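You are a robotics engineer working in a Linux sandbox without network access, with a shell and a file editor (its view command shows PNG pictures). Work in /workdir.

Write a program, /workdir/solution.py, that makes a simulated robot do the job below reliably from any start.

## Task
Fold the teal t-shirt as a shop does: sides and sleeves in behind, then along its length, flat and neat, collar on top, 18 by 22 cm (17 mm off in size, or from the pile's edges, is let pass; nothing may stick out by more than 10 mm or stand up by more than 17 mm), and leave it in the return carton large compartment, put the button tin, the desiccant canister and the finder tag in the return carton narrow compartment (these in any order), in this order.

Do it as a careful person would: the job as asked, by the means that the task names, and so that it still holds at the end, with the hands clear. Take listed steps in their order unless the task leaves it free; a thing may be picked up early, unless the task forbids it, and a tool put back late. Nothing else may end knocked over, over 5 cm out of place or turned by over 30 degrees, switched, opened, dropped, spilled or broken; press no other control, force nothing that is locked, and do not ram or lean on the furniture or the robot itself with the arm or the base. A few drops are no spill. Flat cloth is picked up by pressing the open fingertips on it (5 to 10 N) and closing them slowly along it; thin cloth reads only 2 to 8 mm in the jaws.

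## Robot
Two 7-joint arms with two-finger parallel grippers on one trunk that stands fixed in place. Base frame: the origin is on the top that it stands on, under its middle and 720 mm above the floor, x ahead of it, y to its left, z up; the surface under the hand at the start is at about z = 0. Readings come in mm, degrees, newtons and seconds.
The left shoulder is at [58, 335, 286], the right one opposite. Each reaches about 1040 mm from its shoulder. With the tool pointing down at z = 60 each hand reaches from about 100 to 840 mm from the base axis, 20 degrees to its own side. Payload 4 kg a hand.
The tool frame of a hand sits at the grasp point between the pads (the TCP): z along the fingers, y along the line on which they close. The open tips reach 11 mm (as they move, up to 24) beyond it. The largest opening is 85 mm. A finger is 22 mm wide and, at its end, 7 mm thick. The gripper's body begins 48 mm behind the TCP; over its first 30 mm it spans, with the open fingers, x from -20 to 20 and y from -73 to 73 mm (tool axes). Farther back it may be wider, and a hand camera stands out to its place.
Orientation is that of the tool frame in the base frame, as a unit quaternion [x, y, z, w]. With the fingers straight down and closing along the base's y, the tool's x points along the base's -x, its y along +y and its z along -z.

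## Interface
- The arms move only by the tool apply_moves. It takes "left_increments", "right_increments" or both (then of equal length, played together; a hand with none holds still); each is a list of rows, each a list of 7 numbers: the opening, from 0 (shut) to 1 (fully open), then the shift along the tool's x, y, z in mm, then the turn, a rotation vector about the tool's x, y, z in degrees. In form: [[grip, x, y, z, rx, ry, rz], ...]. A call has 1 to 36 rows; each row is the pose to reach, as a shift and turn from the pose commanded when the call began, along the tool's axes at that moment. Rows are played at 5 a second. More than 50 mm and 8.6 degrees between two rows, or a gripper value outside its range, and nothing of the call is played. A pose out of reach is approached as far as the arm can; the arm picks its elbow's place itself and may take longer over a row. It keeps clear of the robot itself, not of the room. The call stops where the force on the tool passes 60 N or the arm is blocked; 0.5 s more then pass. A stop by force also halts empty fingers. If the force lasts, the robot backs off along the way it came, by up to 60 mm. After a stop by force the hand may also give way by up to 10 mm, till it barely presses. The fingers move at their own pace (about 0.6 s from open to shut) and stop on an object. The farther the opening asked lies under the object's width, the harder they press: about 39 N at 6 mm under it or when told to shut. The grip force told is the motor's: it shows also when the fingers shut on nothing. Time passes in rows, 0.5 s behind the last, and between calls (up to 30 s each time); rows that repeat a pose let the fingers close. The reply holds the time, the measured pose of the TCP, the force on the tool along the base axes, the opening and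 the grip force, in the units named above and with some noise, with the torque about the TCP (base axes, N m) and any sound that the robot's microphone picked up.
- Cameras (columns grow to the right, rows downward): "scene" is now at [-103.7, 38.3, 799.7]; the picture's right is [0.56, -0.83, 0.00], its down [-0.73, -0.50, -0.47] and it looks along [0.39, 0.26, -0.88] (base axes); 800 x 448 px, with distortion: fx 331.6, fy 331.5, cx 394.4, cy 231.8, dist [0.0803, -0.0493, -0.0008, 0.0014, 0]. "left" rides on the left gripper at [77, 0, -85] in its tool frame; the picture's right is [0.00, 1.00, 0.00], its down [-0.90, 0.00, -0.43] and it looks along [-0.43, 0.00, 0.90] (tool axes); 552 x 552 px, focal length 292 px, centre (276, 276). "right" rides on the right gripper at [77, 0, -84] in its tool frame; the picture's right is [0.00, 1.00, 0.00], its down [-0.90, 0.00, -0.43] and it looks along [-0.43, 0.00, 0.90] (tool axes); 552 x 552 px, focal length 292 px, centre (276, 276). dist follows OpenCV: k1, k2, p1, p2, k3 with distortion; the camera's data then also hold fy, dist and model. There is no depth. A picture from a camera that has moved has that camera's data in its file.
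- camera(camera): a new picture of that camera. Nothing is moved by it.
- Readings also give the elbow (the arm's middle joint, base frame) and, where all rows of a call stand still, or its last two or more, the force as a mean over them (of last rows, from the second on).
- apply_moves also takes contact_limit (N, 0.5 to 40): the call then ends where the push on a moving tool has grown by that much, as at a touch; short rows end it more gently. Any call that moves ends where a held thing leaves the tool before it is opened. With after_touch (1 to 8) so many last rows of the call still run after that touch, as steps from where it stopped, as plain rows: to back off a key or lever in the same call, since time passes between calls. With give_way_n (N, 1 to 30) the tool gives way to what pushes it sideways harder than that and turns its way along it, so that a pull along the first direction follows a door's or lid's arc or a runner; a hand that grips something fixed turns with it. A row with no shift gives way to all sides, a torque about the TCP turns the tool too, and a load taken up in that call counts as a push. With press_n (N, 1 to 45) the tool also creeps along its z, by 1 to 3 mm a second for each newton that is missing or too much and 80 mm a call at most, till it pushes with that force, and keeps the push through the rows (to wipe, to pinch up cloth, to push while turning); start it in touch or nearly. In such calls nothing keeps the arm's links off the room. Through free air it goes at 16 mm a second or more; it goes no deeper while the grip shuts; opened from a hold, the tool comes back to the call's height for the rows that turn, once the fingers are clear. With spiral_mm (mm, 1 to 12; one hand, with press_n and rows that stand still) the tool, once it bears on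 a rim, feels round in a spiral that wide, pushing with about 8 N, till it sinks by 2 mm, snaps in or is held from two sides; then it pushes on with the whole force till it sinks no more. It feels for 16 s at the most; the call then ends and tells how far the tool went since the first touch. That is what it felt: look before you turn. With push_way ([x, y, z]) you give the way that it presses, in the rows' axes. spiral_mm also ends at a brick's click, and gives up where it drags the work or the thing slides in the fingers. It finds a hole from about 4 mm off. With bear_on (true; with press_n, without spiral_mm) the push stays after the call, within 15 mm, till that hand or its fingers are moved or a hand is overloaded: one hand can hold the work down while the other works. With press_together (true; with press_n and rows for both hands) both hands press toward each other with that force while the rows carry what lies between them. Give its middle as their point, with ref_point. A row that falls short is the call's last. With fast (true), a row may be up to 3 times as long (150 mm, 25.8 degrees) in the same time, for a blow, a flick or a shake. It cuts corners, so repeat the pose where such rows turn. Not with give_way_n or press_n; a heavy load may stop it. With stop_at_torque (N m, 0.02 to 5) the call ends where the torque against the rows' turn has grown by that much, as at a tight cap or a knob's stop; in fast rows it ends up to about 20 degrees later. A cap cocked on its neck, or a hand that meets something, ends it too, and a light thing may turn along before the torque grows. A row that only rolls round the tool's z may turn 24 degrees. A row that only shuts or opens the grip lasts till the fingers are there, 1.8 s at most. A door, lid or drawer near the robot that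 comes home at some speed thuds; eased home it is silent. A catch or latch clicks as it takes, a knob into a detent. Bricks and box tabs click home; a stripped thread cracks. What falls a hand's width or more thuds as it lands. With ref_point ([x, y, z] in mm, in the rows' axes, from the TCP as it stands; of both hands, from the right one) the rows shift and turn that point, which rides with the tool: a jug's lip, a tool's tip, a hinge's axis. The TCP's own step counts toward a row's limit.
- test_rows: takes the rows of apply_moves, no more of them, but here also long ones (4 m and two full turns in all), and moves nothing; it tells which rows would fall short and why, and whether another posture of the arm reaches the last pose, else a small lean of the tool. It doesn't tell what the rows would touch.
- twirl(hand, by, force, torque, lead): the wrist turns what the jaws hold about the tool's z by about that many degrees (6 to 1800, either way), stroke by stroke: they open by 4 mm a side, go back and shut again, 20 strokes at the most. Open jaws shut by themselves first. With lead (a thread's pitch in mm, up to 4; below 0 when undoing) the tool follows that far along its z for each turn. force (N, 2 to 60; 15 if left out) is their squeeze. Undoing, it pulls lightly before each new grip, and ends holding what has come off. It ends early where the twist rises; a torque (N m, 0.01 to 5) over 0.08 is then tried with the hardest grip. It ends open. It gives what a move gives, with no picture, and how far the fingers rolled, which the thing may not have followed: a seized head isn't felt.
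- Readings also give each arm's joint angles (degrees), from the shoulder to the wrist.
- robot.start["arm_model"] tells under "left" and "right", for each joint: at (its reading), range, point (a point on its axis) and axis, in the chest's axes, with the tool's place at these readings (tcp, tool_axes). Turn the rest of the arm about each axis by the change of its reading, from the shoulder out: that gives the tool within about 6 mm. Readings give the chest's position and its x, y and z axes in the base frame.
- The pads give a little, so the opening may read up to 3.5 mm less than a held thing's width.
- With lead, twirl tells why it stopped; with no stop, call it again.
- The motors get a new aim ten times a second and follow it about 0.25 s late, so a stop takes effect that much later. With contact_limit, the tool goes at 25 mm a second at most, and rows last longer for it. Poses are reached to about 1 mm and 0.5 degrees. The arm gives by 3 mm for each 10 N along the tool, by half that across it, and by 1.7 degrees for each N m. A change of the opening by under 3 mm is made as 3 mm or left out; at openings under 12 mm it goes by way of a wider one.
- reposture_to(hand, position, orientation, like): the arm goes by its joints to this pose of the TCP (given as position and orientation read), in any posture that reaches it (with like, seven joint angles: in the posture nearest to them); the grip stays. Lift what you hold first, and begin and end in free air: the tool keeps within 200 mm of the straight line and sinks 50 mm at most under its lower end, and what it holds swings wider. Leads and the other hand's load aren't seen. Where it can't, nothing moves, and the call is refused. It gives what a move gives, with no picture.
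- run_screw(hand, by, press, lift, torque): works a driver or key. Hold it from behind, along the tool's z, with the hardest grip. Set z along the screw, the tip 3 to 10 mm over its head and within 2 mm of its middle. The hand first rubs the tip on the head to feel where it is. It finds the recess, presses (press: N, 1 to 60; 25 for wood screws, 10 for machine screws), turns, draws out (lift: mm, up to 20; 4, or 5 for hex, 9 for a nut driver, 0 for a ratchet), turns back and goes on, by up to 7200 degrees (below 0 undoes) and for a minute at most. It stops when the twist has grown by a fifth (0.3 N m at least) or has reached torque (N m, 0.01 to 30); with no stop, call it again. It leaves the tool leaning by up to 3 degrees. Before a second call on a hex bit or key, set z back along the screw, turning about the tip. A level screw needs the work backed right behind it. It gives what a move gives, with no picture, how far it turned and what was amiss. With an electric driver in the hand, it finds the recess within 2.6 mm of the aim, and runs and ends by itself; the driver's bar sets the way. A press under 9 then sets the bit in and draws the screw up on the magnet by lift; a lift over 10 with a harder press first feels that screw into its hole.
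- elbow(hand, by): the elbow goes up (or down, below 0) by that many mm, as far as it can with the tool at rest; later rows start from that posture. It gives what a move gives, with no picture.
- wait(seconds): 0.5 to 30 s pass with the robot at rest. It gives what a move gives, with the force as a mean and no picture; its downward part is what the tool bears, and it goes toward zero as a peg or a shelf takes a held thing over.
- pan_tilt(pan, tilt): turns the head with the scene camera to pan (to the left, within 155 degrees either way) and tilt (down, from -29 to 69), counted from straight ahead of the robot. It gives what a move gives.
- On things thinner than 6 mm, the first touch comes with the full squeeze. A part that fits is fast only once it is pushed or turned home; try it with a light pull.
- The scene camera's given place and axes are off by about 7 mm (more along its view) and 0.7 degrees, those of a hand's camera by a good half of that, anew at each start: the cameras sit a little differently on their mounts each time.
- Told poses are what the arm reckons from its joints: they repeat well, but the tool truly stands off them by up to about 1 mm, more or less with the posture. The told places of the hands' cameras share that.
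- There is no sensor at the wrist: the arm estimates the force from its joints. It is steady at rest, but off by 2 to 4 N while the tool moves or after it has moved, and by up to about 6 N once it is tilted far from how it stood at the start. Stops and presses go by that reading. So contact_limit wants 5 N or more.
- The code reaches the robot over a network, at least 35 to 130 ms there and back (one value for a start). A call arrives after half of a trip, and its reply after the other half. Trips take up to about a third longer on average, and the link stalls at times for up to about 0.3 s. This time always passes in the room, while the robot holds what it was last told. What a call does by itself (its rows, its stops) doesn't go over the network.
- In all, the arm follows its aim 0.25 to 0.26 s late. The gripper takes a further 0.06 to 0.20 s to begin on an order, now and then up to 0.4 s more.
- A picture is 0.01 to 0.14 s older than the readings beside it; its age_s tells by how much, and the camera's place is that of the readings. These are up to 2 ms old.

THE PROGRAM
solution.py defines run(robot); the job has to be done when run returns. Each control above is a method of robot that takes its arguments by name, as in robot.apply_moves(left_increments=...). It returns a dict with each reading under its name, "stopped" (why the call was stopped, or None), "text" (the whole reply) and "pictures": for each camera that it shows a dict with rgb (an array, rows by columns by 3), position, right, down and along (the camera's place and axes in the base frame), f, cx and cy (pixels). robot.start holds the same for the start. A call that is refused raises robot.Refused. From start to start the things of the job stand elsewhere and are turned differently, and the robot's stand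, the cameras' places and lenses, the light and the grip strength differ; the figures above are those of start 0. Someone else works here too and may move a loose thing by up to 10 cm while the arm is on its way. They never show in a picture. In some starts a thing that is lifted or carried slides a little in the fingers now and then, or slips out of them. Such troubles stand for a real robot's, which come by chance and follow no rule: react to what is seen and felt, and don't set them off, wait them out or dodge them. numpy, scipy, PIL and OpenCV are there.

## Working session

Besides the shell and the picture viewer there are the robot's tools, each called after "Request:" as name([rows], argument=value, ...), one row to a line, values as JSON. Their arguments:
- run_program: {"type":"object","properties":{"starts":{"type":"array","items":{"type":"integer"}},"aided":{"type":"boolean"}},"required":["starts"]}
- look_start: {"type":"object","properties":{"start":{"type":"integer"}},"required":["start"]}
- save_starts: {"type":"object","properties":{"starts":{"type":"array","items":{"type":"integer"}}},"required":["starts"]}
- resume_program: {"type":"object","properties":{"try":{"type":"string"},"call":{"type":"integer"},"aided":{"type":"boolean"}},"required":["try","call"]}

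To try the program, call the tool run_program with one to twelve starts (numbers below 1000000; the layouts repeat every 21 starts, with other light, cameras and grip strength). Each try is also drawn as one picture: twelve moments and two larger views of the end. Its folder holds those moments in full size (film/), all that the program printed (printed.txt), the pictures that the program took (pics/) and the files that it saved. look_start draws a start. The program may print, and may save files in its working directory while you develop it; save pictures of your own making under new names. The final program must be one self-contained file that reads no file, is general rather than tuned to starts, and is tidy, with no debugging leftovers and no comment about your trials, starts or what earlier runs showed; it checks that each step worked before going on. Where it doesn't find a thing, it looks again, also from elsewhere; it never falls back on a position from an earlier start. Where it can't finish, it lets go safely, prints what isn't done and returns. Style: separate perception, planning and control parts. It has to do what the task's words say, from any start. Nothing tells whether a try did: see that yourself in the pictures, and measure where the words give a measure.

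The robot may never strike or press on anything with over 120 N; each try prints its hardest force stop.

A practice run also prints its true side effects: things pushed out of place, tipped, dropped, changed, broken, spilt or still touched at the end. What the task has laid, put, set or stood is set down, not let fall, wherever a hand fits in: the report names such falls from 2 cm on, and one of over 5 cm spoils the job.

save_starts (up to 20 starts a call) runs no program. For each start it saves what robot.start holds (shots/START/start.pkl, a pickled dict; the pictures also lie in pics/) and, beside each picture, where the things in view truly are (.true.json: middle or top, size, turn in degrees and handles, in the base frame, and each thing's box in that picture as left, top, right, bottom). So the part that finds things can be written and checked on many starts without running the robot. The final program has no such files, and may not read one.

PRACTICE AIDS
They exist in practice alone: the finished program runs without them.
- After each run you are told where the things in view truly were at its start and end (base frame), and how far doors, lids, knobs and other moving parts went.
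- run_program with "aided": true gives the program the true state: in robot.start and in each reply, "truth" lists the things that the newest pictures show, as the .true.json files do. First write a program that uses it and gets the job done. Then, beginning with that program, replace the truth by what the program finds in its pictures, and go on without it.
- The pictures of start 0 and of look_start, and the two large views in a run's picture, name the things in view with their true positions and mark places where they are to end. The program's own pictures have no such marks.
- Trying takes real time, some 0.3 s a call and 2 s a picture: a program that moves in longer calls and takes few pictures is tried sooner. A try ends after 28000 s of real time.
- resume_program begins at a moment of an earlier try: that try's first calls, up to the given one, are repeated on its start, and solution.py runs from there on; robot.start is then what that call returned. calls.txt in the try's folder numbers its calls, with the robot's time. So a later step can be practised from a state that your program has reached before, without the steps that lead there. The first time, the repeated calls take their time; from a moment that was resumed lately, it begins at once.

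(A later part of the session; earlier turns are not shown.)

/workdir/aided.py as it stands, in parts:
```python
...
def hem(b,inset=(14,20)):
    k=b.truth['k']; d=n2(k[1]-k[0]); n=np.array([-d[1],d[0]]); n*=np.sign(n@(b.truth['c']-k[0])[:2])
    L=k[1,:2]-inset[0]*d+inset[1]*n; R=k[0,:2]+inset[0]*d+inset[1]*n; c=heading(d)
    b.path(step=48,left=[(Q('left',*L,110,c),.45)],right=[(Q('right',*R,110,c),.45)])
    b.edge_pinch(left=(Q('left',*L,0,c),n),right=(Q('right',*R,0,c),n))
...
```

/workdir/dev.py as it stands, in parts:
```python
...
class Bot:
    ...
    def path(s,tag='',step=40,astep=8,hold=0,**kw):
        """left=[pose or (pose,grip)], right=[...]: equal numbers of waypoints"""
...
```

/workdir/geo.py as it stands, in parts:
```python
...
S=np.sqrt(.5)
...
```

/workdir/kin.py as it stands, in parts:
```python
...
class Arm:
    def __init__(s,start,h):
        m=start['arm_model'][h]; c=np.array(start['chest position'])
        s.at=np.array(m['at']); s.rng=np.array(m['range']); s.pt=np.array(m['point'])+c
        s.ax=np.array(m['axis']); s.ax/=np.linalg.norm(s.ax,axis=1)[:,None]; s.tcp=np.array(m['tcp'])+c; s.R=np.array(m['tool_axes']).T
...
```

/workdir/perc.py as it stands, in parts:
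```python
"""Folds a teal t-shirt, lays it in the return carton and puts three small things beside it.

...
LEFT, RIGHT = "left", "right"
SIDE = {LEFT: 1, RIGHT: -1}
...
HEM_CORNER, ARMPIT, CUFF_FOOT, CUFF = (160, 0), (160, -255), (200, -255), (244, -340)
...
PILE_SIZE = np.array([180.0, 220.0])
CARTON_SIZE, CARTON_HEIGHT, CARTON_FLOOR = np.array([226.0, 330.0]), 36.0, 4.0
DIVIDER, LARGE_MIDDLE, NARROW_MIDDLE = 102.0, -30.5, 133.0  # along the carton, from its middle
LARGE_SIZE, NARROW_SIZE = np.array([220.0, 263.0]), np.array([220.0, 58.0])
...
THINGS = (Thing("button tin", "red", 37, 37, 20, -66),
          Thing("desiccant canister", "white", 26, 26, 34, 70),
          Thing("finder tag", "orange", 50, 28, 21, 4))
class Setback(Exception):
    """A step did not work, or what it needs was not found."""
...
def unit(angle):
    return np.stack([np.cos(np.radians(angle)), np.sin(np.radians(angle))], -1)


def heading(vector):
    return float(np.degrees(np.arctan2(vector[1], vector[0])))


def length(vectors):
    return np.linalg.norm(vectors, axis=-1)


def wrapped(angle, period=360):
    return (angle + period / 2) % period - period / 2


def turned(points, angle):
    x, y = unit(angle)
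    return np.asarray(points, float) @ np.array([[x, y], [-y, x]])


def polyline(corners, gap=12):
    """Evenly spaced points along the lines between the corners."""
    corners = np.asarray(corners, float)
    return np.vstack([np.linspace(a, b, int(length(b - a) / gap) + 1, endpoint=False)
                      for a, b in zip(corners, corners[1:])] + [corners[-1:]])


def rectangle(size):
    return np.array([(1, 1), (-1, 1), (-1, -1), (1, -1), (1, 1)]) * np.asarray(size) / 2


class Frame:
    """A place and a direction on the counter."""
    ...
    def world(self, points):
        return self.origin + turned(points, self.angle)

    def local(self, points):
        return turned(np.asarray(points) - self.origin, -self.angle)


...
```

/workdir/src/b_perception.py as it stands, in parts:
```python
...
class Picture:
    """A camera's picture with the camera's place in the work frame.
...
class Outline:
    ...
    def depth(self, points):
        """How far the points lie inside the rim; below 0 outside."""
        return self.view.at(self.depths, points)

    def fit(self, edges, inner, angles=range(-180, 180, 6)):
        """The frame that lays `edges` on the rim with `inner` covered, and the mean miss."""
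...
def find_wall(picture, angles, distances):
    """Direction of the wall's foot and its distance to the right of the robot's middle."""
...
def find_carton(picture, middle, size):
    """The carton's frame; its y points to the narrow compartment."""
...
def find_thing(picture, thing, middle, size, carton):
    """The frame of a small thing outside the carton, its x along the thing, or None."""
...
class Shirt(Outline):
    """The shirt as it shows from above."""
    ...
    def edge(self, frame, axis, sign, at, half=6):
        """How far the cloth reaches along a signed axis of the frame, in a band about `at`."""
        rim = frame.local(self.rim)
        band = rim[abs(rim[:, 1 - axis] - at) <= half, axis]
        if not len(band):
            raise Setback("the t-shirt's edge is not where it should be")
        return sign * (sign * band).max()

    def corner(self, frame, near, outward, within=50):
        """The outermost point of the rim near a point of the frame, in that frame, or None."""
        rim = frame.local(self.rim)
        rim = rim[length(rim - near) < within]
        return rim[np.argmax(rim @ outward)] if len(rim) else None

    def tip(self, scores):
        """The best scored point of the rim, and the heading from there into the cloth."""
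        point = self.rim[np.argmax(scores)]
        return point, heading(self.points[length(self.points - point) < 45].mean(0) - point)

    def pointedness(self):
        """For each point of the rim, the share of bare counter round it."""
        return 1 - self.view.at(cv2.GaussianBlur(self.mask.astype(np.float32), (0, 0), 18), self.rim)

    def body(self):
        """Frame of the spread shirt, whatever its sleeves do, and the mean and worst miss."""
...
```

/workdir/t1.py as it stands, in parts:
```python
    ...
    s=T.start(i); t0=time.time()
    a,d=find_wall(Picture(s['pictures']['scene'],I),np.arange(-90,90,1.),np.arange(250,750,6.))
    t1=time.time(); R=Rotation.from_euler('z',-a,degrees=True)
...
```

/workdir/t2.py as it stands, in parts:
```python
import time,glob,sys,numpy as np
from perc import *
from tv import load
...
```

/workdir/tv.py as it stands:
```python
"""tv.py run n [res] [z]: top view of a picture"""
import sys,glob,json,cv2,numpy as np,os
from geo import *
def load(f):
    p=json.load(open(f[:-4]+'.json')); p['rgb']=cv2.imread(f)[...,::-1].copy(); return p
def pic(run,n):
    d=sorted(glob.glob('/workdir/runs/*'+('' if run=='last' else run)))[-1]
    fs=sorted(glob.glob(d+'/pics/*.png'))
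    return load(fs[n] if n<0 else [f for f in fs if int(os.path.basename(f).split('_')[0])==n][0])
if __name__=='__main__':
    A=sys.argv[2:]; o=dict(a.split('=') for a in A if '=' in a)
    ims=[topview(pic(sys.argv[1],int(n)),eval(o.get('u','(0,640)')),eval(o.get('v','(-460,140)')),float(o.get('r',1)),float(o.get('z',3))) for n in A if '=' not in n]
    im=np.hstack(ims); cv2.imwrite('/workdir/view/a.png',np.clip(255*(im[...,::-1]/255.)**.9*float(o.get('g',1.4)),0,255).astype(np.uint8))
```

```bash
cd /workdir && python - <<'E'
s=open('src/b_perception.py').read()
a=s.index('    def corner(self, frame, near'); b=s.index('    def tip(self')
s=s[:a]+s[b:]
s=s.rstrip()+'''

    def hem_corner(self, side):
        """Frame of the shirt by one hem corner that points away from the wall, or None."""
        edges = polyline([(90, 0), HEM_CORNER, ARMPIT, (ARMPIT[0] + 15, ARMPIT[1])])
        edges = np.vstack([HEM_CORNER, edges])
        inner = polyline([(110, -60), (70, -240), (130, -330)], 40)
        frame, miss = self.fit(edges * (side, 1), inner * (side, 1), range(-42, 43, 6))
        whole = self.depth(frame.world(edges[0] * (side, 1))[None])[0] > -18
        return frame if miss < 6.5 and whole and abs(frame.angle) < 45 else None

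    def is_spread(self):
        """Whether the body lies flat and both sleeves lie far enough out to be folded in."""
        frame, miss, worst = self.body()
        sleeves = [side * self.edge(frame, 0, side, -310, 25) for side in (1, -1)] if miss < 4.5 else [0]
        return worst < 15 and min(sleeves) > 174

    def raggedness(self, frame):
        """How far the cloth sticks out beyond the straight run of its four edges, at the most."""
        rim, worst = frame.local(self.rim), 0
        for axis, sign in ((0, 1), (0, -1), (1, 1), (1, -1)):
            span = 0.8 * abs(rim[:, 1 - axis]).max()
            run = [sign * self.edge(frame, axis, sign, at) for at in np.linspace(-span, span, 15)]
            worst = max(worst, (sign * rim[:, axis]).max() - np.median(run))
        return worst


'''
open('src/b_perception.py','w').write(s)
E
cat > src/c_planning.py <<'E'
# ------------------------------------------------------------------------------------- planning
# A pose is the array (u, v, z, turn, lean u, lean v, grip): the point between the fingertips, the
# heading of the hand's camera side, the fingers' lean from straight down, and the opening (0 to 1).

JAW = 85.0
CAMERA_FROM_TIPS = np.array([77.0, 0.0, -110.0])


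def pose(place, z, turn, grip=0.0, lean=(0, 0)):
    return np.array([*place, z, turn, *lean, grip], float)


def changed(base, rise=0, grip=None):
    return pose(base[:2], base[2] + rise, base[3], base[6] if grip is None else grip, base[4:6])


def orientation(turn, lean):
    lean = np.radians(lean)
    tilt = np.stack([lean[..., 1], -lean[..., 0], 0 * lean[..., 0]], -1)
    return Rotation.from_rotvec(tilt) * Rotation.from_euler("xz", [180, turn], degrees=True)


def tip_reach(grip):
    """How far the fingertips reach beyond the tool's centre point."""
    return np.interp(grip, [0.25, 0.5, 0.75, 1.0], [24.7, 22.6, 18.8, 12.3])


def view_pose(place, height, turn):
    """The pose that has the hand's camera above a place, looking nearly straight down."""
    lean = 10 * unit(turn)
    tips = np.array([*place, height]) - orientation(turn, lean).apply(CAMERA_FROM_TIPS)
    return pose(tips[:2], tips[2], turn, 0, lean)


def in_rows(start, waypoints, step):
    """Cuts the ways of the hands, played together, into rows that the robot accepts."""
    rows = []
    for end in waypoints:
        change = end - start
        count = max(length(change[:, :3]).max() / step, length(change[:, 3:6]).max() / 8, 1)
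        rows.extend(np.linspace(start, end, int(np.ceil(count - 1e-6)) + 1)[1:])
        start = end
    return rows


class Reach:
    """Leans a hand just enough to keep its arm within its limits and clear of the room."""

    LEANS = np.array([(u, v) for u in range(-75, 76, 3) for v in range(-75, 76, 3)], float)
    HULL = np.array([(x, y, -72) for x in (-20, 20) for y in (-70, 70)]
                    + [(x, y, -134) for x in (-42, 42) for y in (-62, 62)]
                    + [(98, y, -109) for y in (-20, 20)]
                    + [(x, y, -194) for x in (-45, 85) for y in (-48, 48)], float)

    def __init__(self, start, to_work, wall):
        self.wall, self.shoulders = wall, {}
        for hand in SIDE:
            model = start["arm_model"][hand]
            shoulder, elbow, wrist = np.array(model["point"])[1::2]
            self.shoulders[hand] = to_work.apply(shoulder + start["chest position"])
            self.links = length([elbow - shoulder, wrist - elbow, model["tcp"] - wrist]) + (0, 0, 24)

    def bearing(self, hand, place):
        return heading(np.asarray(place[:2]) - self.shoulders[hand][:2])

    def turn_for(self, hand, place, axis, liked):
        """The turn along an axis, either way, that the wrist allows and that is nearest `liked`."""
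        bearing = self.bearing(hand, place)
        turns = [axis + 180 * k for k in range(-3, 4) if abs(axis + 180 * k - bearing) < 150]
        return min(turns, key=lambda turn: abs(turn - liked))

    def strain(self, hand, tips, turn, leans):
        """By how much the arm would break its limits, for each of the leans."""
        upper, fore, palm = self.links
        axes = orientation(turn, leans).as_matrix()
        fingers, shoulder = axes[..., 2], self.shoulders[hand]
        wrist = tips - palm * fingers
        span, radius = length(wrist - shoulder), length((wrist - shoulder)[:, :2])
        outward = (wrist - shoulder)[:, :2] / radius[:, None]
        rise = (np.arctan2(wrist[:, 2] - shoulder[2], radius)
                + np.arccos(np.clip((upper ** 2 + span ** 2 - fore ** 2) / (2 * upper * span), -1, 1)))
        elbow = shoulder + upper * np.c_[np.cos(rise)[:, None] * outward, np.sin(rise)]
        forearm = (wrist - elbow) / length(wrist - elbow)[:, None]
        bend = np.degrees(np.arccos(np.clip((forearm * fingers).sum(1), -1, 1)))
        hull = tips + np.einsum("nij,kj->kni", axes, self.HULL)
        faults = [272 - span, span - 712, 150 - radius, 3 * (bend - 108), 85 - wrist[:, 2],
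                  self.wall + 95 - wrist[:, 1], self.wall + 100 - elbow[:, 1],
                  shoulder[0] - 100 - elbow[:, 0] if hand == RIGHT else 0 * span,
                  *(100 - length((elbow + part * (wrist - elbow))[:, :2]) for part in (0.3, 0.65, 1)),
                  *(self.wall + 12 - hull[..., 1]), *(12 - hull[..., 2]), *(62 - length(hull[..., :2])),
                  *np.minimum(350 - hull[..., 2], 65 - length(hull[..., :2] - self.shoulders[LEFT][:2]))]
        if hand == RIGHT and tips[1] < self.wall + 218:
            # With a straight wrist the elbow can swing out, and here the wall is next to it.
            slant = [np.degrees(np.arctan2((way[:, :2] * outward).sum(1), -way[:, 2]))
                     for way in (forearm, fingers)]
            faults.append(3 * (18 - slant[0] + slant[1]))
        return np.clip(faults, 0, None).sum(0)

    def settled(self, hand, wanted, slack=0):
        """The wanted pose, with the nearest lean at which the arm can take it."""
        if self.strain(hand, wanted[:3], wanted[3], wanted[None, 4:6])[0] <= slack:
            return wanted
        cost = 5 * self.strain(hand, wanted[:3], wanted[3], self.LEANS) + length(self.LEANS - wanted[4:6])
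        return pose(wanted[:2], wanted[2], wanted[3], wanted[6], self.LEANS[cost.argmin()])

    def rows(self, poses, ways, step):
        """Rows (row, hand, pose) that lead from the present poses along the ways."""
        def settled(steps, slack):
            return [np.array([self.settled(hand, each, slack) for hand, each in zip(ways, both)])
                    for both in steps]

        start = np.array([poses[hand] for hand in ways])
        rows = in_rows(start, settled(zip(*ways.values()), 3), step)
        return in_rows(start, settled(rows, 15), step + 2)


Pinch = namedtuple("Pinch", "above down close")


def plan_pinch(reach, hand, spot, turn, grip, inward=None, z=0, lean=(0, 0), strokes=4):
    """Fingers that come down on the cloth and close on a spot.

    With `inward`, the heading from the cloth's edge into it, the inner finger stays on the spot
    while the outer one sweeps the edge up against it.
    """
    def touching(opening):
        x, y, _ = orientation(turn, lean).as_matrix().T
        pad = 0 if inward is None else np.sign(y[:2] @ unit(inward))
        half = opening * JAW / 2
        return pose(spot - pad * half * y[:2], z + 11 * abs(x[2]) + half * abs(y[2]), turn, opening, lean)

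    for opening in (0, grip):
        lean = reach.settled(hand, touching(opening))[4:6]
    down = touching(grip)
    return Pinch(changed(down, 120), [changed(down, 50), changed(down, 9), down],
                 [touching(opening) for opening in np.linspace(grip, 0, strokes + 1)[1:]])


def choose_tip(shirt, reach, avoid):
    """The tip that stands out best, handy for the right arm and away from the places to avoid."""
    scores = (length(shirt.rim - shirt.middle) + 400 * shirt.pointedness()
              - 0.15 * length(shirt.rim - reach.shoulders[RIGHT][:2]))
    for place in avoid:
        scores -= 300 * (length(shirt.rim - place) < 100)
    return shirt.tip(scores)


def plan_side_lay(mat, holds, turns, way):
    """Lays a shirt that hangs by one side across the mat, moving along u (way: 1 or -1).

    `holds` gives for each hand how far it holds from the shirt's middle line and from the hem.
    """
    def at(hand, along, spare, lean=0):
        out, y = holds[hand]
        u, v = mat.world((way * along, y - 5))
        return pose((max(u, 125) if hand == LEFT else u, v), out - along + spare, turns[hand],
                    lean=(-way * lean, 0))

    return {hand: [at(hand, -270, 30), at(hand, -270, -10), at(hand, -190, 45), at(hand, -110, 30),
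                   at(hand, -20, 15), at(hand, 110, 3), at(hand, holds[hand][0] - 15, -3, 10)]
            for hand in SIDE}


def plan_hem_lay(mat):
    """Hangs the shirt by its hem before the wall, then draws it out flat over the mat."""
    def way(points):
        return {hand: [pose(mat.world((side * 145, y)), z, 0, lean=(0, -lean)) for y, z, lean in points]
                for hand, side in SIDE.items()}

    return (way([(-175, 225, 10)] + 3 * [(-450, 450, 35)]),
            way([(-425, 409, 33), (-44, 25, 5), (-17, 5, 0)]))


def plan_fold(frame, start, end, turn, rise, landing, lean, final_lean):
    """An arc that turns the cloth over, from one point of the frame to another."""
    start, end, lean, final_lean = (np.asarray(x, float) for x in (start, end, lean, final_lean))
    radius = length(end - start) / 2
    return [pose(frame.world(start + (end - start) * (1 - np.cos(np.pi * part)) / 2),
                 rise * radius * np.sin(np.pi * part) + landing * part + 2, turn + frame.angle,
                 lean=turned(lean + (final_lean - lean) * part, frame.angle))
            for part in (0.12, 0.27, 0.42, 0.57, 0.72, 0.87, 1)]


def plan_pile_way(frame, points):
    """The way of two hands that hold the pile side by side, by (y, z) in a frame."""
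    return {hand: [pose(frame.world((side * 56, y)), z, frame.angle,
                        lean=turned((2 - 10 * side, 0), frame.angle)) for y, z in points]
            for hand, side in SIDE.items()}


def plan_pats(frame, size):
    """Presses the folded end and the middle of the pile flat with both fingertips."""
    way = []
    for x, y in [(46, -0.42), (-46, -0.42), (-46, -0.26), (46, -0.26), (46, -0.05), (-46, -0.05),
                 (-46, 0.15), (46, 0.15)]:
        down = pose(frame.world((x, y * size[1])), CARTON_FLOOR + 8, frame.angle - 90, 0.5)
        way += [changed(down, 42), down, down, changed(down, 38)]
    return way


def plan_grasp(reach, thing, frame, obstacles):
    """The left hand's pose round a small thing, with the most room for its fingers."""
    round_thing = thing.length == thing.width
    options = []
    for across in range(0, 180, 15) if round_thing else (0, 90):
        width = thing.length if across == 0 else thing.width
        turn = reach.turn_for(LEFT, frame.origin, frame.angle + across + 90, -45)
        for play in (22, 16, 10):
            grip = (width + play) / JAW
            grasp = reach.settled(LEFT, pose(frame.origin, 0.3 * thing.height + 2, turn, grip))
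            x, y = abs(Frame(frame.origin, turn).local(obstacles)).T
            room = length(np.clip(np.c_[x - 11, y - (width + play) / 2 - 11], 0, None)).min()
            cost = (6 * max(0, 7 - room) - play + 3 * abs(grasp[4:6] @ unit(turn + 90))
                    + abs(turn + 45) / 60 + 22 * (across != 0 and not round_thing))
            options.append((cost, grasp))
    return min(options, key=lambda option: option[0])[1]


def plan_setting(reach, thing, frame, grasp, carton):
    """The pose that stands a grasped thing upright in its slot of the narrow compartment."""
    along = frame.angle if thing.length > thing.width else grasp[3] + 90
    slot = carton.world((thing.slot, NARROW_MIDDLE))
    turn = reach.turn_for(LEFT, slot, grasp[3] + carton.angle - along, grasp[3])
    lean = turned(grasp[4:6], turn - grasp[3])
    return pose(slot + 0.25 * lean, grasp[2] + CARTON_FLOOR, turn, 0, lean)


E
cat > src/d_control.py <<'E'
# -------------------------------------------------------------------------------------- control

class Arms:
    """Moves the hands through poses of the work frame and takes pictures."""

    def __init__(self, robot, to_work, reach):
        self.robot, self.to_work, self.reach = robot, to_work, reach
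        self.reply, self.camera_error, self.poses = robot.start, np.zeros(2), {}
        for hand, side in SIDE.items():
            bearing = reach.bearing(hand, to_work.apply(self.reply[hand + "_position"]))
            self.poses[hand] = self.measured(hand, bearing - side * self.reply[hand + "_joint angles"][6],
                                             min(self.width(hand) / JAW, 1))

    def width(self, hand):
        return self.reply[hand + "_width"]

    def measured(self, hand, near_turn, grip):
        rotation = self.to_work * Rotation.from_quat(self.reply[hand + "_orientation"])
        fingers = rotation.apply([0, 0, 1])
        lean = unit(heading(fingers)) * np.degrees(np.arccos(np.clip(-fingers[2], -1, 1)))
        turn = (orientation(0, lean).inv() * rotation).as_rotvec(degrees=True)[2]
        tips = self.to_work.apply(self.reply[hand + "_position"]) + tip_reach(grip) * fingers
        return pose(tips[:2], tips[2], near_turn + wrapped(-turn - near_turn), grip, lean)

    def increments(self, hand, rows):
        def tool(each):
            rotation = orientation(each[3], each[4:6])
            return each[:3] - rotation.apply([0, 0, tip_reach(each[6])]), rotation

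        origin, rotation = tool(self.poses[hand])
        back = rotation.inv()
        return [np.r_[np.clip(row[6], 0, 1), back.apply(place - origin),
                      (back * turn).as_rotvec(degrees=True)].tolist()
                for row, (place, turn) in zip(rows, map(tool, rows))]

    def move(self, step=45, contact_limit=None, **ways):
        """Leads the hands along their ways; tells whether a touch ended the move."""
        rows = np.array(self.reach.rows(self.poses, ways, step))
        options = {"contact_limit": contact_limit} if contact_limit else {}
        for first in range(0, len(rows), 36):
            part = dict(zip(ways, rows[first:first + 36].swapaxes(0, 1)))
            self.reply = self.robot.apply_moves(
                **{hand + "_increments": self.increments(hand, part[hand]) for hand in ways}, **options)
            stopped = self.reply["stopped"]
            for hand in ways:
                aim = part[hand][-1]
                now = self.measured(hand, aim[3], aim[6])
                short = length(now[:3] - aim[:3]) > 12 or length(now[3:6] - aim[3:6]) > 4
                self.poses[hand] = now if stopped or short else aim
            if stopped and not contact_limit:
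                raise Setback(stopped)
            if stopped:
                return True
        for hand in ways:
            if self.to_work.apply(self.reply[hand + "_elbow"])[1] < self.reach.wall + 105:
                self.reply = self.robot.elbow(hand=hand, by=30)
        return False

    def holds_cloth(self, hand):
        return self.poses[hand][6] == 0 and self.width(hand) > 0.4

    def check_hold(self, *hands):
        for hand in hands:
            if not self.holds_cloth(hand):
                raise Setback(f"the {hand} hand has no hold of the t-shirt")

    def pinch(self, **pinches):
        self.move(**{hand: [changed(self.poses[hand], max(0, 110 - self.poses[hand][2])), pinch.above]
                     for hand, pinch in pinches.items()})
        self.move(**{hand: pinch.down for hand, pinch in pinches.items()})
        self.move(**{hand: pinch.close for hand, pinch in pinches.items()})
        self.check_hold(*pinches)

    def draw(self, step=42, **ways):
        """Moves the hands with the cloth, and checks that they still have it."""
        holding = [hand for hand in ways if self.holds_cloth(hand)]
        self.move(step, **ways)
        self.check_hold(*holding)

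    def release(self, *hands, grip=0.4):
        self.move(**{hand: [changed(self.poses[hand], rise, opening) for rise, opening
                            in ((1, grip / 2), (3, grip), (5, grip), (95, grip))] for hand in hands})

    def picture(self, camera):
        data = self.robot.camera(camera=camera)["pictures"][camera]
        return Picture(data, self.to_work, self.camera_error * (camera == LEFT))

    def aim_head(self, direction, tilt):
        pan = heading(self.to_work.inv().apply([*unit(direction), 0]))
        self.reply = self.robot.pan_tilt(pan=pan, tilt=tilt)


E
cat > src/e_job.py <<'E'
# ------------------------------------------------------------------------------------------ job

class Site:
    """The robot at its counter: the wall, the carton, and the mat where the shirt is folded."""

    def __init__(self, robot):
        angle, distance = self.locate_wall(robot)
        to_work = Rotation.from_euler("z", -angle, degrees=True)
        self.reach = Reach(robot.start, to_work, -distance)
        self.arms = Arms(robot, to_work, self.reach)
        self.carton = self.locate_carton()
        self.calibrate()
        near_side = self.carton.world(rectangle(CARTON_SIZE))[:, 0].min()
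        self.mat = Frame((min(305, near_side - 203), self.reach.wall + 496), 0)

    @staticmethod
    def locate_wall(robot):
        reply = robot.start
        for pan in (20, -20, 60, None):
            try:
                return find_wall(Picture(reply["pictures"]["scene"], Rotation.identity()),
                                 np.arange(-90, 90, 0.5), np.arange(250.0, 750, 6))
            except Setback:
                if pan is None:
                    raise
                robot.pan_tilt(pan=pan, tilt=55)
                reply = robot.camera(camera="scene")

    def from_head(self, find):
        """What `find` makes of the head camera's picture, turning the head till it is found."""
        for direction, tilt in ((-20, 58), (15, 55), (-50, 60), (-20, 68)):
            self.arms.aim_head(direction, tilt)
            try:
                return find(self.arms.picture("scene"))
            except Setback as setback:
                missing = setback
        raise missing

    def locate_carton(self):
        return self.from_head(lambda picture: find_carton(picture, (500, self.reach.wall + 380), (1100, 760)))

    def rest(self):
        return pose((60, self.reach.wall + 118), 200, 30, self.arms.poses[RIGHT][6])

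    def look(self, place, height, turn=-90):
        """The left camera's picture from above a place, with the right hand out of the way."""
        self.arms.move(48, left=[view_pose(place, height, turn)], right=[self.rest()])
        return self.arms.picture(LEFT)

    def calibrate(self):
        """Sees the carton from two opposite sides: half the difference is the camera's error."""
        place = self.carton.origin
        pictures = [self.look(place, 500, turn) for turn in (90, -90)]
        first, second = (find_carton(picture, place, (440, 540)) for picture in pictures)
        error = (second.origin - first.origin) / 2
        if length(error) < 15:
            self.arms.camera_error = pictures[1].axes[:2, :2] @ error * 500 / (500 - CARTON_HEIGHT)
            self.carton = Frame(second.origin - error, second.angle)
        else:
            self.carton = second
        picture = self.look((300, self.reach.wall + 250), 520)
        self.reach.wall = -find_wall(picture, np.arange(-3, 3.1, 0.5),
                                     np.arange(-40, 40, 2) - self.reach.wall)[1]

    def see_carton(self):
        """Finds the carton anew from above, and returns that picture."""
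        try:
            picture = self.look(self.carton.origin, 480)
            self.carton = find_carton(picture, self.carton.origin, (520, 620))
        except Setback:
            place = self.locate_carton().origin
            picture = self.look(place, 500)
            self.carton = find_carton(picture, place, (520, 620))
        return picture

    def compartment(self):
        """The large compartment's frame, its y away from the wall."""
        return Frame(self.carton.world((0, LARGE_MIDDLE)), wrapped(self.carton.angle, 180))


class ShirtWork:
    """Spreads the shirt face down with its collar to the wall, folds it and lays it in the carton."""

    def __init__(self, site):
        self.site, self.arms, self.reach, self.mat = site, site.arms, site.reach, site.mat
        self.last_holds = []

    def do(self):
        for _ in range(4):
            try:
                shirt = self.spread()
                frame = shirt.body()[0]
                for side in (1, -1):
                    shirt = self.fold_side(shirt, frame, side)
                self.carry(self.fold_length(shirt, frame))
                return self.flatten()
            except Setback as setback:
                print("t-shirt:", setback)
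                self.put_down()
        raise Setback("the t-shirt did not come out right")

    def survey(self, y=-210, height=580, level=3):
        """The shirt as the left camera sees it from above the mat."""
        picture = self.site.look(self.mat.world((0, y)), height)
        return Shirt(picture, level, self.mat.world((150, -150)), (1100, 760))

    def put_down(self):
        """Lowers whatever the hands still hold onto the mat, and lets go."""
        poses = self.arms.poses
        holding = [hand for hand in SIDE if self.arms.holds_cloth(hand) and poses[hand][2] > 60]
        self.arms.release(*(hand for hand in SIDE if hand not in holding)) if len(holding) < 2 else None
        if holding:
            places = {hand: self.mat.world((SIDE[hand] * 90, -220)) for hand in holding}
            self.arms.move(**{hand: [pose(place, max(poses[hand][2], 300), 0), pose(place, 40, 0)]
                              for hand, place in places.items()})
            self.arms.release(*holding)

    def spread(self):
        hem_lays = side_lays = 0
        for _ in range(14):
            shirt = self.survey()
            frame = shirt.body()[0]
            on_mat = abs(frame.angle) < 8 and length(frame.origin - self.mat.origin) < 30
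            if on_mat and shirt.is_spread() and not shirt.shows_print:
                return shirt
            corners = {hand: shirt.hem_corner(side) for hand, side in SIDE.items()}
            flank = self.free_flank(shirt, corners)
            try:
                if hem_lays < 2 and not shirt.shows_print and self.hem_is_free(corners):
                    hem_lays += 1
                    self.lay_by_hem(shirt, corners)
                elif side_lays < 2 and flank:
                    hem_lays, side_lays = 0, side_lays + 1
                    self.lay_by_side(shirt, *flank)
                else:
                    hem_lays = side_lays = 0
                    self.pull_out(shirt)
            except Setback as setback:
                print("t-shirt:", setback)
                self.put_down()
        raise Setback("the t-shirt would not lie flat")

    @staticmethod
    def hem_is_free(corners):
        if None in corners.values():
            return False
        left, right = (corners[hand].world(np.multiply(HEM_CORNER, (side, 1))) for hand, side in SIDE.items())
        return 220 < length(left - right) < 345 and abs(heading(left - right)) < 45

    @staticmethod
    def free_flank(shirt, corners):
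        """The side and frame of a flank whose hem corner and cuff can both be taken, or None."""
        flanks = [(*shirt.flank(side), side, 11 if corners[hand] else 6) for hand, side in SIDE.items()]
        flanks = [(miss, side, frame) for frame, miss, side, limit in flanks
                  if miss < limit and abs(frame.angle) < 65]
        return min(flanks, key=lambda flank: flank[0])[1:] if flanks else None

    def pull_out(self, shirt):
        """Hangs the shirt by a tip, takes the tip farthest from it too, and lays it out by both."""
        arms, mat = self.arms, self.mat
        tip, inward = choose_tip(shirt, self.reach, self.last_holds)
        spot = tip + 24 * unit(inward)
        turn = self.reach.turn_for(RIGHT, spot, inward, 20)
        arms.move(left=[pose(mat.world((330, 70)), 360, 0)])
        arms.pinch(right=plan_pinch(self.reach, RIGHT, spot, turn, 0.6))
        top, end = mat.world((195 + 0.75 * (mat.origin[0] - 305), -100)), np.array([80, mat.origin[1] - 360])
        final = turn + wrapped(-60 - inward, 180)
        final = self.reach.turn_for(RIGHT, top, final, final)
        low = 560 - length(top - end)
        arms.draw(right=[pose(spot + (0, -20), 180, turn), pose(top - (40, 20), 400, final)]
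                  + 3 * [pose(top, 560, final)])
        arms.draw(right=[pose((top + end) / 2, (560 + low) / 2, final), pose(end, low, final)],
                  left=[pose(mat.world((330, 70)), 360, -45), pose(mat.world((270, 10)), 380, -90)])

        arms.move(48, left=[view_pose(top + (-90, -60), 480, -90)])
        rope = Shirt(arms.picture(LEFT), 3, top + (-150, -100), (700, 600))
        tip, inward = rope.tip(length(rope.rim - end))
        spot = tip + 17 * unit(inward)
        turn = self.reach.turn_for(LEFT, spot, inward + 90, -45)
        span = min(0.95 * (length(spot - end) + 0.75 * low), 430)
        arms.pinch(left=plan_pinch(self.reach, LEFT, spot, turn, 0.38, inward))

        left = top + (20, 30)
        right, hang = left - span * unit(15), np.array([top[0] + 100, self.reach.wall + 85])
        arms.draw(left=[pose(tip + (0, -30), 180, turn)] + 3 * [pose(hang, 350, turn)],
                  right=[pose(end + (15, 0), 220, final)] + 3 * [pose(hang + (-span, 15), 350, final)])
        arms.draw(left=[pose(left + (40, -170), 180, turn), pose(left, 11, turn)],
                  right=[pose(right + (35, -100), 180, final), pose(right, 20, final)])
        arms.release(LEFT, RIGHT, grip=0.5)
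        self.last_holds = [left, right]

    def lay_by_side(self, shirt, side, frame):
        """Hangs the shirt by a hem corner and the cuff above it, and lays it down on its print."""
        rim = frame.local(shirt.rim) * (side, 1)
        near_hem = rim[length(rim - HEM_CORNER) < 60]
        near_cuff = rim[length(rim - CUFF) < 90]
        rows = {LEFT: near_hem[:, 1].max() - 18,
                RIGHT: near_cuff[np.argmax(near_cuff[:, 0] - 0.15 * abs(near_cuff[:, 1] + 320)), 1]}
        turns, pinches, holds = {LEFT: -90, RIGHT: 90}, {}, {}
        for hand, y in rows.items():
            x = shirt.edge(frame, 0, side, y, 9) - side * 18
            pinches[hand] = plan_pinch(self.reach, hand, frame.world((x, y)), turns[hand] + frame.angle,
                                       0.42, frame.angle + 90 + 90 * side)
            holds[hand] = abs(x) + 9, y
        self.arms.pinch(**pinches)
        self.arms.draw(**{hand: [pose(frame.world((side * 60, y)), out + 20, turns[hand] + frame.angle)]
                          + 3 * [pose(self.mat.world((150, y - 5)), out + 295, turns[hand])]
                          for hand, (out, y) in holds.items()})
        hanging = Shirt(self.arms.picture("scene"), 300, self.mat.world((150, -200)), (700, 700))
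        self.arms.draw(36, **plan_side_lay(self.mat, holds, turns, -1 if hanging.shows_print else 1))
        self.last_holds = []
        self.arms.release(LEFT, RIGHT)

    def lay_by_hem(self, shirt, corners):
        """Hangs the shirt by both hem corners and draws it out smooth."""
        pinches = {}
        for hand, side in SIDE.items():
            frame = corners[hand]
            x = shirt.edge(frame, 0, side, -24) - side * 14
            spot = frame.world((x, shirt.edge(frame, 1, 1, x) - 20))
            pinches[hand] = plan_pinch(self.reach, hand, spot, frame.angle, 0.45, frame.angle - 90)
        self.arms.pinch(**pinches)
        for ways in plan_hem_lay(self.mat):
            self.arms.draw(45, **ways)
        self.last_holds = []
        self.arms.release(LEFT, RIGHT, grip=0.5)

    def fold_side(self, shirt, frame, side):
        """Turns one side with its sleeve onto the back."""
        line = side * PILE_SIZE[0] / 2
        pinches, arcs = {}, {}
        for hand, y, turn in ((LEFT, -16, -90), (RIGHT, -318, 90)):
            x = shirt.edge(frame, 0, side, y, 9) - side * 20
            pinches[hand] = plan_pinch(self.reach, hand, frame.world((x, y)), turn + frame.angle, 0.45,
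                                       frame.angle + 90 + 90 * side)
            arcs[hand] = plan_fold(frame, (x, y), (2 * line - x, y), turn, 0.75, 8, (0, 0), (25 * side, 0))
        self.arms.pinch(**pinches)
        self.arms.draw(30, **arcs)
        self.arms.release(LEFT, RIGHT, grip=0.35)
        shirt = self.survey(level=6)
        miss = max(abs(shirt.edge(frame, 0, side, y, 40) - line) for y in (-40, -130, -220, -310))
        if miss > 15:
            raise Setback(f"a side fold is {miss:.0f} mm off its line")
        return shirt

    def fold_length(self, strip, frame):
        """Turns the hem over onto the collar."""
        middle = np.mean([strip.edge(frame, 0, side, y) for side in (1, -1) for y in (-60, -200, -340)])
        pinches, arcs = {}, {}
        for hand, side in SIDE.items():
            x, lean = middle + side * 62, (-15 * side, 0)
            start, end = (x, strip.edge(frame, 1, 1, x) - 24), (x, strip.edge(frame, 1, -1, x, 4) + 36)
            pinches[hand] = plan_pinch(self.reach, hand, frame.world(start), frame.angle, 0.5,
                                       frame.angle - 90, 0, turned(lean, frame.angle))
            arcs[hand] = plan_fold(frame, start, end, 0, 0.8, 22, lean, lean)
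        self.arms.pinch(**pinches)
        self.arms.draw(35, **arcs)
        self.arms.release(LEFT, RIGHT)
        pile = self.survey(-310, 450, 12)
        self.check_pile(pile)
        return pile

    @staticmethod
    def check_pile(pile):
        frame, size = pile.box()
        ragged = pile.raggedness(frame)
        print(f"t-shirt: pile of {size[0]:.0f} by {size[1]:.0f} mm, {ragged:.0f} mm sticks out")
        if abs(size - PILE_SIZE).max() > 25 or ragged > 18:
            raise Setback("the pile is not neat")

    def carry(self, pile):
        """Takes the pile by its folded end and lays it in the carton, turning the collar up."""
        self.site.see_carton()
        box = pile.box()[0]
        end = Frame(box.world((0, np.mean([pile.edge(box, 1, 1, x) for x in (-56, 56)]))), box.angle)
        self.arms.move(48, left=[pose(end.world((100, 0)), 210, 0)], right=[pose(end.world((-100, 0)), 180, 0)])
        self.arms.pinch(**{hand: plan_pinch(self.reach, hand, way[0][:2], end.angle, 0.55, end.angle - 90,
                                            0, way[0][4:6], 6)
                           for hand, way in plan_pile_way(end, [(-20, 0)]).items()})
        self.arms.draw(35, **plan_pile_way(end, [(-45, 70), (-110, 170), (-120, 280)]))
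        goal = self.site.compartment()
        self.arms.draw(40, **plan_pile_way(goal, 3 * [(97, 280)]))
        self.arms.draw(30, **plan_pile_way(goal, [(97, 222), (22, 150), (-63, 50), (-88, 14)]))
        self.arms.release(LEFT, RIGHT)

    def flatten(self):
        """Pats the pile flat in the carton, and checks it."""
        goal = self.site.compartment()
        frame, size = Shirt(self.site.look(goal.origin, 420), 20, goal.origin, (500, 500)).box()
        self.arms.move(48, left=plan_pats(frame, size) + [pose(frame.origin, 120, frame.angle - 90, 0.5)])
        pile = Shirt(self.site.look(goal.origin, 420), 20, goal.origin, (500, 500))
        self.check_pile(pile)
        if (abs(goal.local(pile.rim)) > LARGE_SIZE / 2 + 3).any():
            raise Setback("the pile does not lie within the compartment")


class ThingWork:
    """Puts the small things in the narrow compartment with the left hand."""

    def __init__(self, site):
        self.site, self.arms, self.reach = site, site.arms, site.reach

    def do(self, thing):
        for _ in range(4):
            try:
                frame, others = self.search(thing)
                self.set_down(thing, *self.pick_up(thing, frame, others))
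                return
            except Setback as setback:
                print(thing.name + ":", setback)
                self.put_down()
        raise Setback(f"the {thing.name} could not be put in")

    def put_down(self):
        now = self.arms.poses[LEFT]
        self.arms.move(left=[changed(now, 0, 0.8), changed(now, 100, 0.8)])

    def search(self, thing):
        """The thing's frame and the outlines of the things near it."""
        self.site.see_carton()
        for offset in ((-70, 150), (90, 170), (-220, 60), (-350, -150), (0, -250)):
            place = self.site.carton.world(offset)
            picture = self.site.look(place, 470, self.reach.turn_for(LEFT, place, 90, -90))
            frames = {each: find_thing(picture, each, place, (700, 500), self.site.carton) for each in THINGS}
            if frames[thing]:
                return frames[thing], [frame.world(polyline(rectangle((each.length, each.width)), 5))
                                       for each, frame in frames.items() if frame and each != thing]
        raise Setback("it is not in view")

    def pick_up(self, thing, frame, others):
        arms, carton = self.arms, self.site.carton
        obstacles = np.vstack(others + [carton.world(polyline(rectangle(CARTON_SIZE), 5))])
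        for _ in range(4):
            grasp = plan_grasp(self.reach, thing, frame, obstacles)
            arms.move(left=[changed(arms.poses[LEFT], 0, grasp[6]), changed(grasp, 70)])
            seen = find_thing(arms.picture(LEFT), thing, frame.origin, (300, 300), carton)
            if seen is None:
                raise Setback("it is no longer where it was")
            moved, frame = length(seen.origin - frame.origin), seen
            if moved < 8:
                break
        grasp[:2] = frame.origin
        arms.move(left=[changed(grasp, 40)])
        if arms.move(contact_limit=10, left=[grasp]):
            raise Setback("a finger met something")
        arms.move(left=3 * [changed(grasp, 0, 0)])
        self.check_hold(thing)
        arms.move(30, left=[changed(grasp, CARTON_HEIGHT + 12, 0)])
        self.check_hold(thing)
        return frame, grasp

    def check_hold(self, thing):
        if self.arms.width(LEFT) < thing.width - 6:
            raise Setback("it is not in the fingers")

    def set_down(self, thing, frame, grasp):
        arms = self.arms
        setting = plan_setting(self.reach, thing, frame, grasp, self.site.carton)
        arms.move(30, left=[changed(setting, CARTON_HEIGHT + 12 - CARTON_FLOOR)])
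        self.check_hold(thing)
        arms.move(contact_limit=7, left=[changed(setting, -2)])
        if arms.poses[LEFT][2] > setting[2] + 16:
            raise Setback("it does not go down into the compartment")
        grip = (arms.width(LEFT) + 11) / JAW
        arms.move(left=[changed(arms.poses[LEFT], rise, grip) for rise in (0, 0, 0, 20, 90)])


def run(robot):
    undone = ["teal t-shirt"] + [thing.name for thing in THINGS]
    try:
        site = Site(robot)
        ShirtWork(site).do()
        undone.remove("teal t-shirt")
        for thing in THINGS:
            ThingWork(site).do(thing)
            undone.remove(thing.name)
        site.see_carton()
    except (Setback, robot.Refused) as reason:
        print("stopped:", reason)
    print("not done: " + ", ".join(undone) if undone else "done")
E
cat > src/z_dev.py <<'E'


# ---- development logging
import time as _time, inspect as _inspect, traceback as _tb
_W = Rotation.from_euler('z', -45, degrees=True)
def log(*a):
    with open('log.txt', 'a') as f: print(' '.join(map(str, a)).replace(', ', ','), file=f)
_print = print
def print(*a): log('PRINT', *a); _print(*a)
class _Proxy:
    def __init__(s, r): s.r = r; s.start = r.start; s.Refused = r.Refused; s.n = 0; s.t0 = _time.time(); s.truth(r.start, 'start')
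    def truth(s, r, tag):
        o = []
        for t in r.get('truth', []):
            i = lambda x: np.round(_W.apply(x)).astype(int).tolist()
            if 'shirt' in t['name']: o += ['k', i(t['own_corners']), 'neck', i(t['neck']), 'top', t['top_z'], 'open', t['lies_open']]
            elif 'centre' in t and getattr(s, 'things', 0): o += [t['name'][:3], i(t['centre']), t.get('tilt')]
        log('    ', tag, *o)
    def __getattr__(s, name):
        def call(**kw):
            st = [f.function for f in _inspect.stack(0)[1:7] if f.function not in ('move', 'run', '_run', 'do', 'call', '<lambda>', '<dictcomp>', '<listcomp>', 'picture', 'from_head')][:2]
            s.things = any(x in ('search', 'pick_up', 'set_down') for x in st)
            r = getattr(s.r, name)(**kw); s.n += 1
            if name == 'camera': s.truth(r, f"[{s.n}] {kw['camera']}"); return r
            def f(h):
                R = _W * Rotation.from_quat(r[h + '_orientation']); z = R.apply([0, 0, 1]); p = _W.apply(r[h + '_position']) + z * tip_reach(r[h + '_width'] / 85)
                return f"{h[0].upper()}{np.round(p).astype(int).tolist()} t{heading(R.apply([1,0,0])):.0f} l{np.round(unit(heading(z))*np.degrees(np.arccos(min(1,-z[2])))).astype(int).tolist()} w{r[h+'_width']} F{np.round(r[h+'_ft_force']).astype(int).tolist()}"
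            n = len(kw.get('left_increments', kw.get('right_increments', [])))
            log(f"[{s.n} {_time.time()-s.t0:.0f} t={r['time']}] {'<'.join(st)} {name if name!='apply_moves' else n} {f('left')} | {f('right')} {(r['stopped'] or '')[:90]}")
            with open('joints.txt', 'a') as g: _print(s.n, st[0], *[f"{h[0].upper()} q{np.round(r[h+'_joint angles']).astype(int).tolist()} e{np.round(_W.apply(r[h+'_elbow'])).astype(int).tolist()}".replace(' ', '') for h in SIDE], file=g)
            for l in r['text'].split('\n'):
                if ':' not in l[:28] and 'allow a turn' not in l and not l.startswith('stopped'): log('   NOTE', l[:170])
            return r
        return call
_run = run
def run(robot):
    robot = _Proxy(robot)
    try: (globals().get('dev') or _run)(robot)
    except Exception: log(_tb.format_exc()); raise
E
cat > build.sh <<'E'
#!/bin/bash
# build.sh final | dev [extra.py]
cd /workdir; cat src/a_head.py src/b_perception.py src/c_planning.py src/d_control.py src/e_job.py > prog.py
if [ "$1" = final ]; then cp prog.py solution.py; else cat prog.py src/z_dev.py $2 > solution.py; fi
python -c "import ast;ast.parse(open('solution.py').read())" && wc -l solution.py
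E
chmod +x build.sh; ./build.sh dev; sed -i 's/from perc import/from prog import/' t1.py t2.py; rm perc.py
```

```text
1051 solution.py
```

```bash
cd /workdir && cat > mock.py <<'E'
import numpy as np, truthlib as T, inspect, time, os, sys
from scipy.spatial.transform import Rotation as R
from tv import load
class Refused(Exception): pass
class Mock:
    Refused=Refused
    def __init__(s,i,pics): s.start=T.start(i); s.r=dict(s.start); s.pics=pics; s.t=0; s.w=2.0
    def apply_moves(s,contact_limit=None,**k):
        r=dict(s.r); ns={len(v) for v in k.values()}; assert len(ns)==1 and 1<=max(ns)<=36
        for key,rows in k.items():
            h=key.split('_')[0]; a=np.array(rows); prev=np.zeros(7); assert np.isfinite(a).all()
            for x in a:
                assert np.linalg.norm(x[1:4]-prev[1:4])<=50,(h,x,prev); assert np.degrees((R.from_rotvec(prev[4:],degrees=True).inv()*R.from_rotvec(x[4:],degrees=True)).magnitude())<=8.6; prev=x
            Q=R.from_quat(r[h+'_orientation']); r[h+'_position']=(np.array(r[h+'_position'])+Q.apply(a[-1,1:4])).tolist(); r[h+'_orientation']=(Q*R.from_rotvec(a[-1,4:],degrees=True)).as_quat().tolist()
            r[h+'_width']=max(a[-1,0]*85,s.w)
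        s.t+=max(ns)*.2+.7; r['time']=round(s.t,1); r['stopped']=None; r['text']=''; r['truth']=[]; s.r=r; return r
    def pan_tilt(s,**k): return s.r
    def camera(s,camera):
        if camera=='scene': return s.start
        return {'pictures':{camera:load(s.pics.pop(0))}}
if __name__=='__main__':
    import solution as S
    if os.path.exists('log.txt'): os.remove('log.txt')
    c='runs/025_start2/pics/'; P=lambda r,n:f'runs/{r}_start1/pics/{n:03d}_left.png'
    import glob
    m=Mock(2,[c+'002_left.png',c+'002_left.png',c+'027_left.png',P('013',112) if 0 else 'runs/025_start0/pics/027_left.png',c+'015_left.png',c+'027_left.png',P('023',138),P('024',106),P('012',109),P('013',121),P('013',130),c+'002_left.png']+sorted(glob.glob('runs/018_start1/pics/*left.png'))[-2:]+[c+'002_left.png']*20)
    orig=S.Reach.settled
    def st(self,hand,w,slack=0):
        p=orig(self,hand,w,slack); e=self.strain(hand,p[:3],p[3],p[None,4:6])[0]
        if e>max(slack,2): S.log('   STRAIN',hand,np.round(p),round(e))
        return p
    S.Reach.settled=st
    S.ThingWork.check_hold=lambda *a:None
    t=time.time(); S.run(m); print(time.time()-t)
E
python mock.py; cut -c1-190 log.txt; rm -f joints.txt
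```

```text
Traceback (most recent call last):
  File "/workdir/mock.py", line 34, in <module>
    t=time.time(); S.run(m); print(time.time()-t)
                   ~~~~~^^^
  File "/workdir/solution.py", line 1049, in run
    robot = _Proxy(robot)
  File "/workdir/solution.py", line 1023, in __init__
    def __init__(s, r): s.r = r; s.start = r.start; s.Refused = r.Refused; s.n = 0; s.t0 = _time.time(); s.truth(r.start, 'start')
                                                                                                         ~~~~~~~^^^^^^^^^^^^^^^^^^
  File "/workdir/solution.py", line 1030, in truth
    log('    ', tag, *o)
    ~~~^^^^^^^^^^^^^^^^^
  File "/workdir/solution.py", line 1019, in log
    with open('log.txt', 'a') as f: print(' '.join(map(str, a)).replace(', ', ','), file=f)
                                    ~~~~~^^^^^^^^^^^^^^^^^^^^^^^^^^^^^^^^^^^^^^^^^^^^^^^^^^
TypeError: print() got an unexpected keyword argument 'file'
```

```bash
cd /workdir && python - <<'E'
s=open('src/z_dev.py').read()
s=s.replace("as f: print(' '.join","as f: _print(' '.join")
open('src/z_dev.py','w').write(s)
E
./build.sh dev; python mock.py; cut -c1-170 log.txt | grep -v '^ *\[.*left$'; rm -f joints.txt
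```

```text
1051 solution.py
stopped: the wall behind the counter is not in view
not done: teal t-shirt, button tin, desiccant canister, finder tag
0.5474395751953125
     start
[1 0 t=0.0] aim_head<locate_carton pan_tilt L[698,407,232] t135 l[0,0] w85.1 F[0,0,0] | R[302,-225,249] t135 l[0,0] w85.1 F[0,0,0] 
     [2] scene
[3 0 t=3.5] look<calibrate 14 L[656,-80,378] t90 l[0,10] w2.0 F[0,0,0] | R[60,-324,200] t30 l[0,0] w85.0 F[0,0,0] 
   NOTE 
[5 0 t=8.8] look<calibrate 23 L[656,34,378] t-90 l[0,-10] w2.0 F[0,0,0] | R[60,-324,200] t30 l[0,0] w85.0 F[0,0,0] 
   NOTE 
[7 1 t=11.3] look<calibrate 9 L[300,-135,398] t-90 l[0,-10] w2.0 F[0,0,0] | R[60,-324,200] t30 l[0,0] w85.0 F[0,0,0] 
   NOTE 
PRINT stopped: the wall behind the counter is not in view
PRINT not done: teal t-shirt,button tin,desiccant canister,finder tag
```

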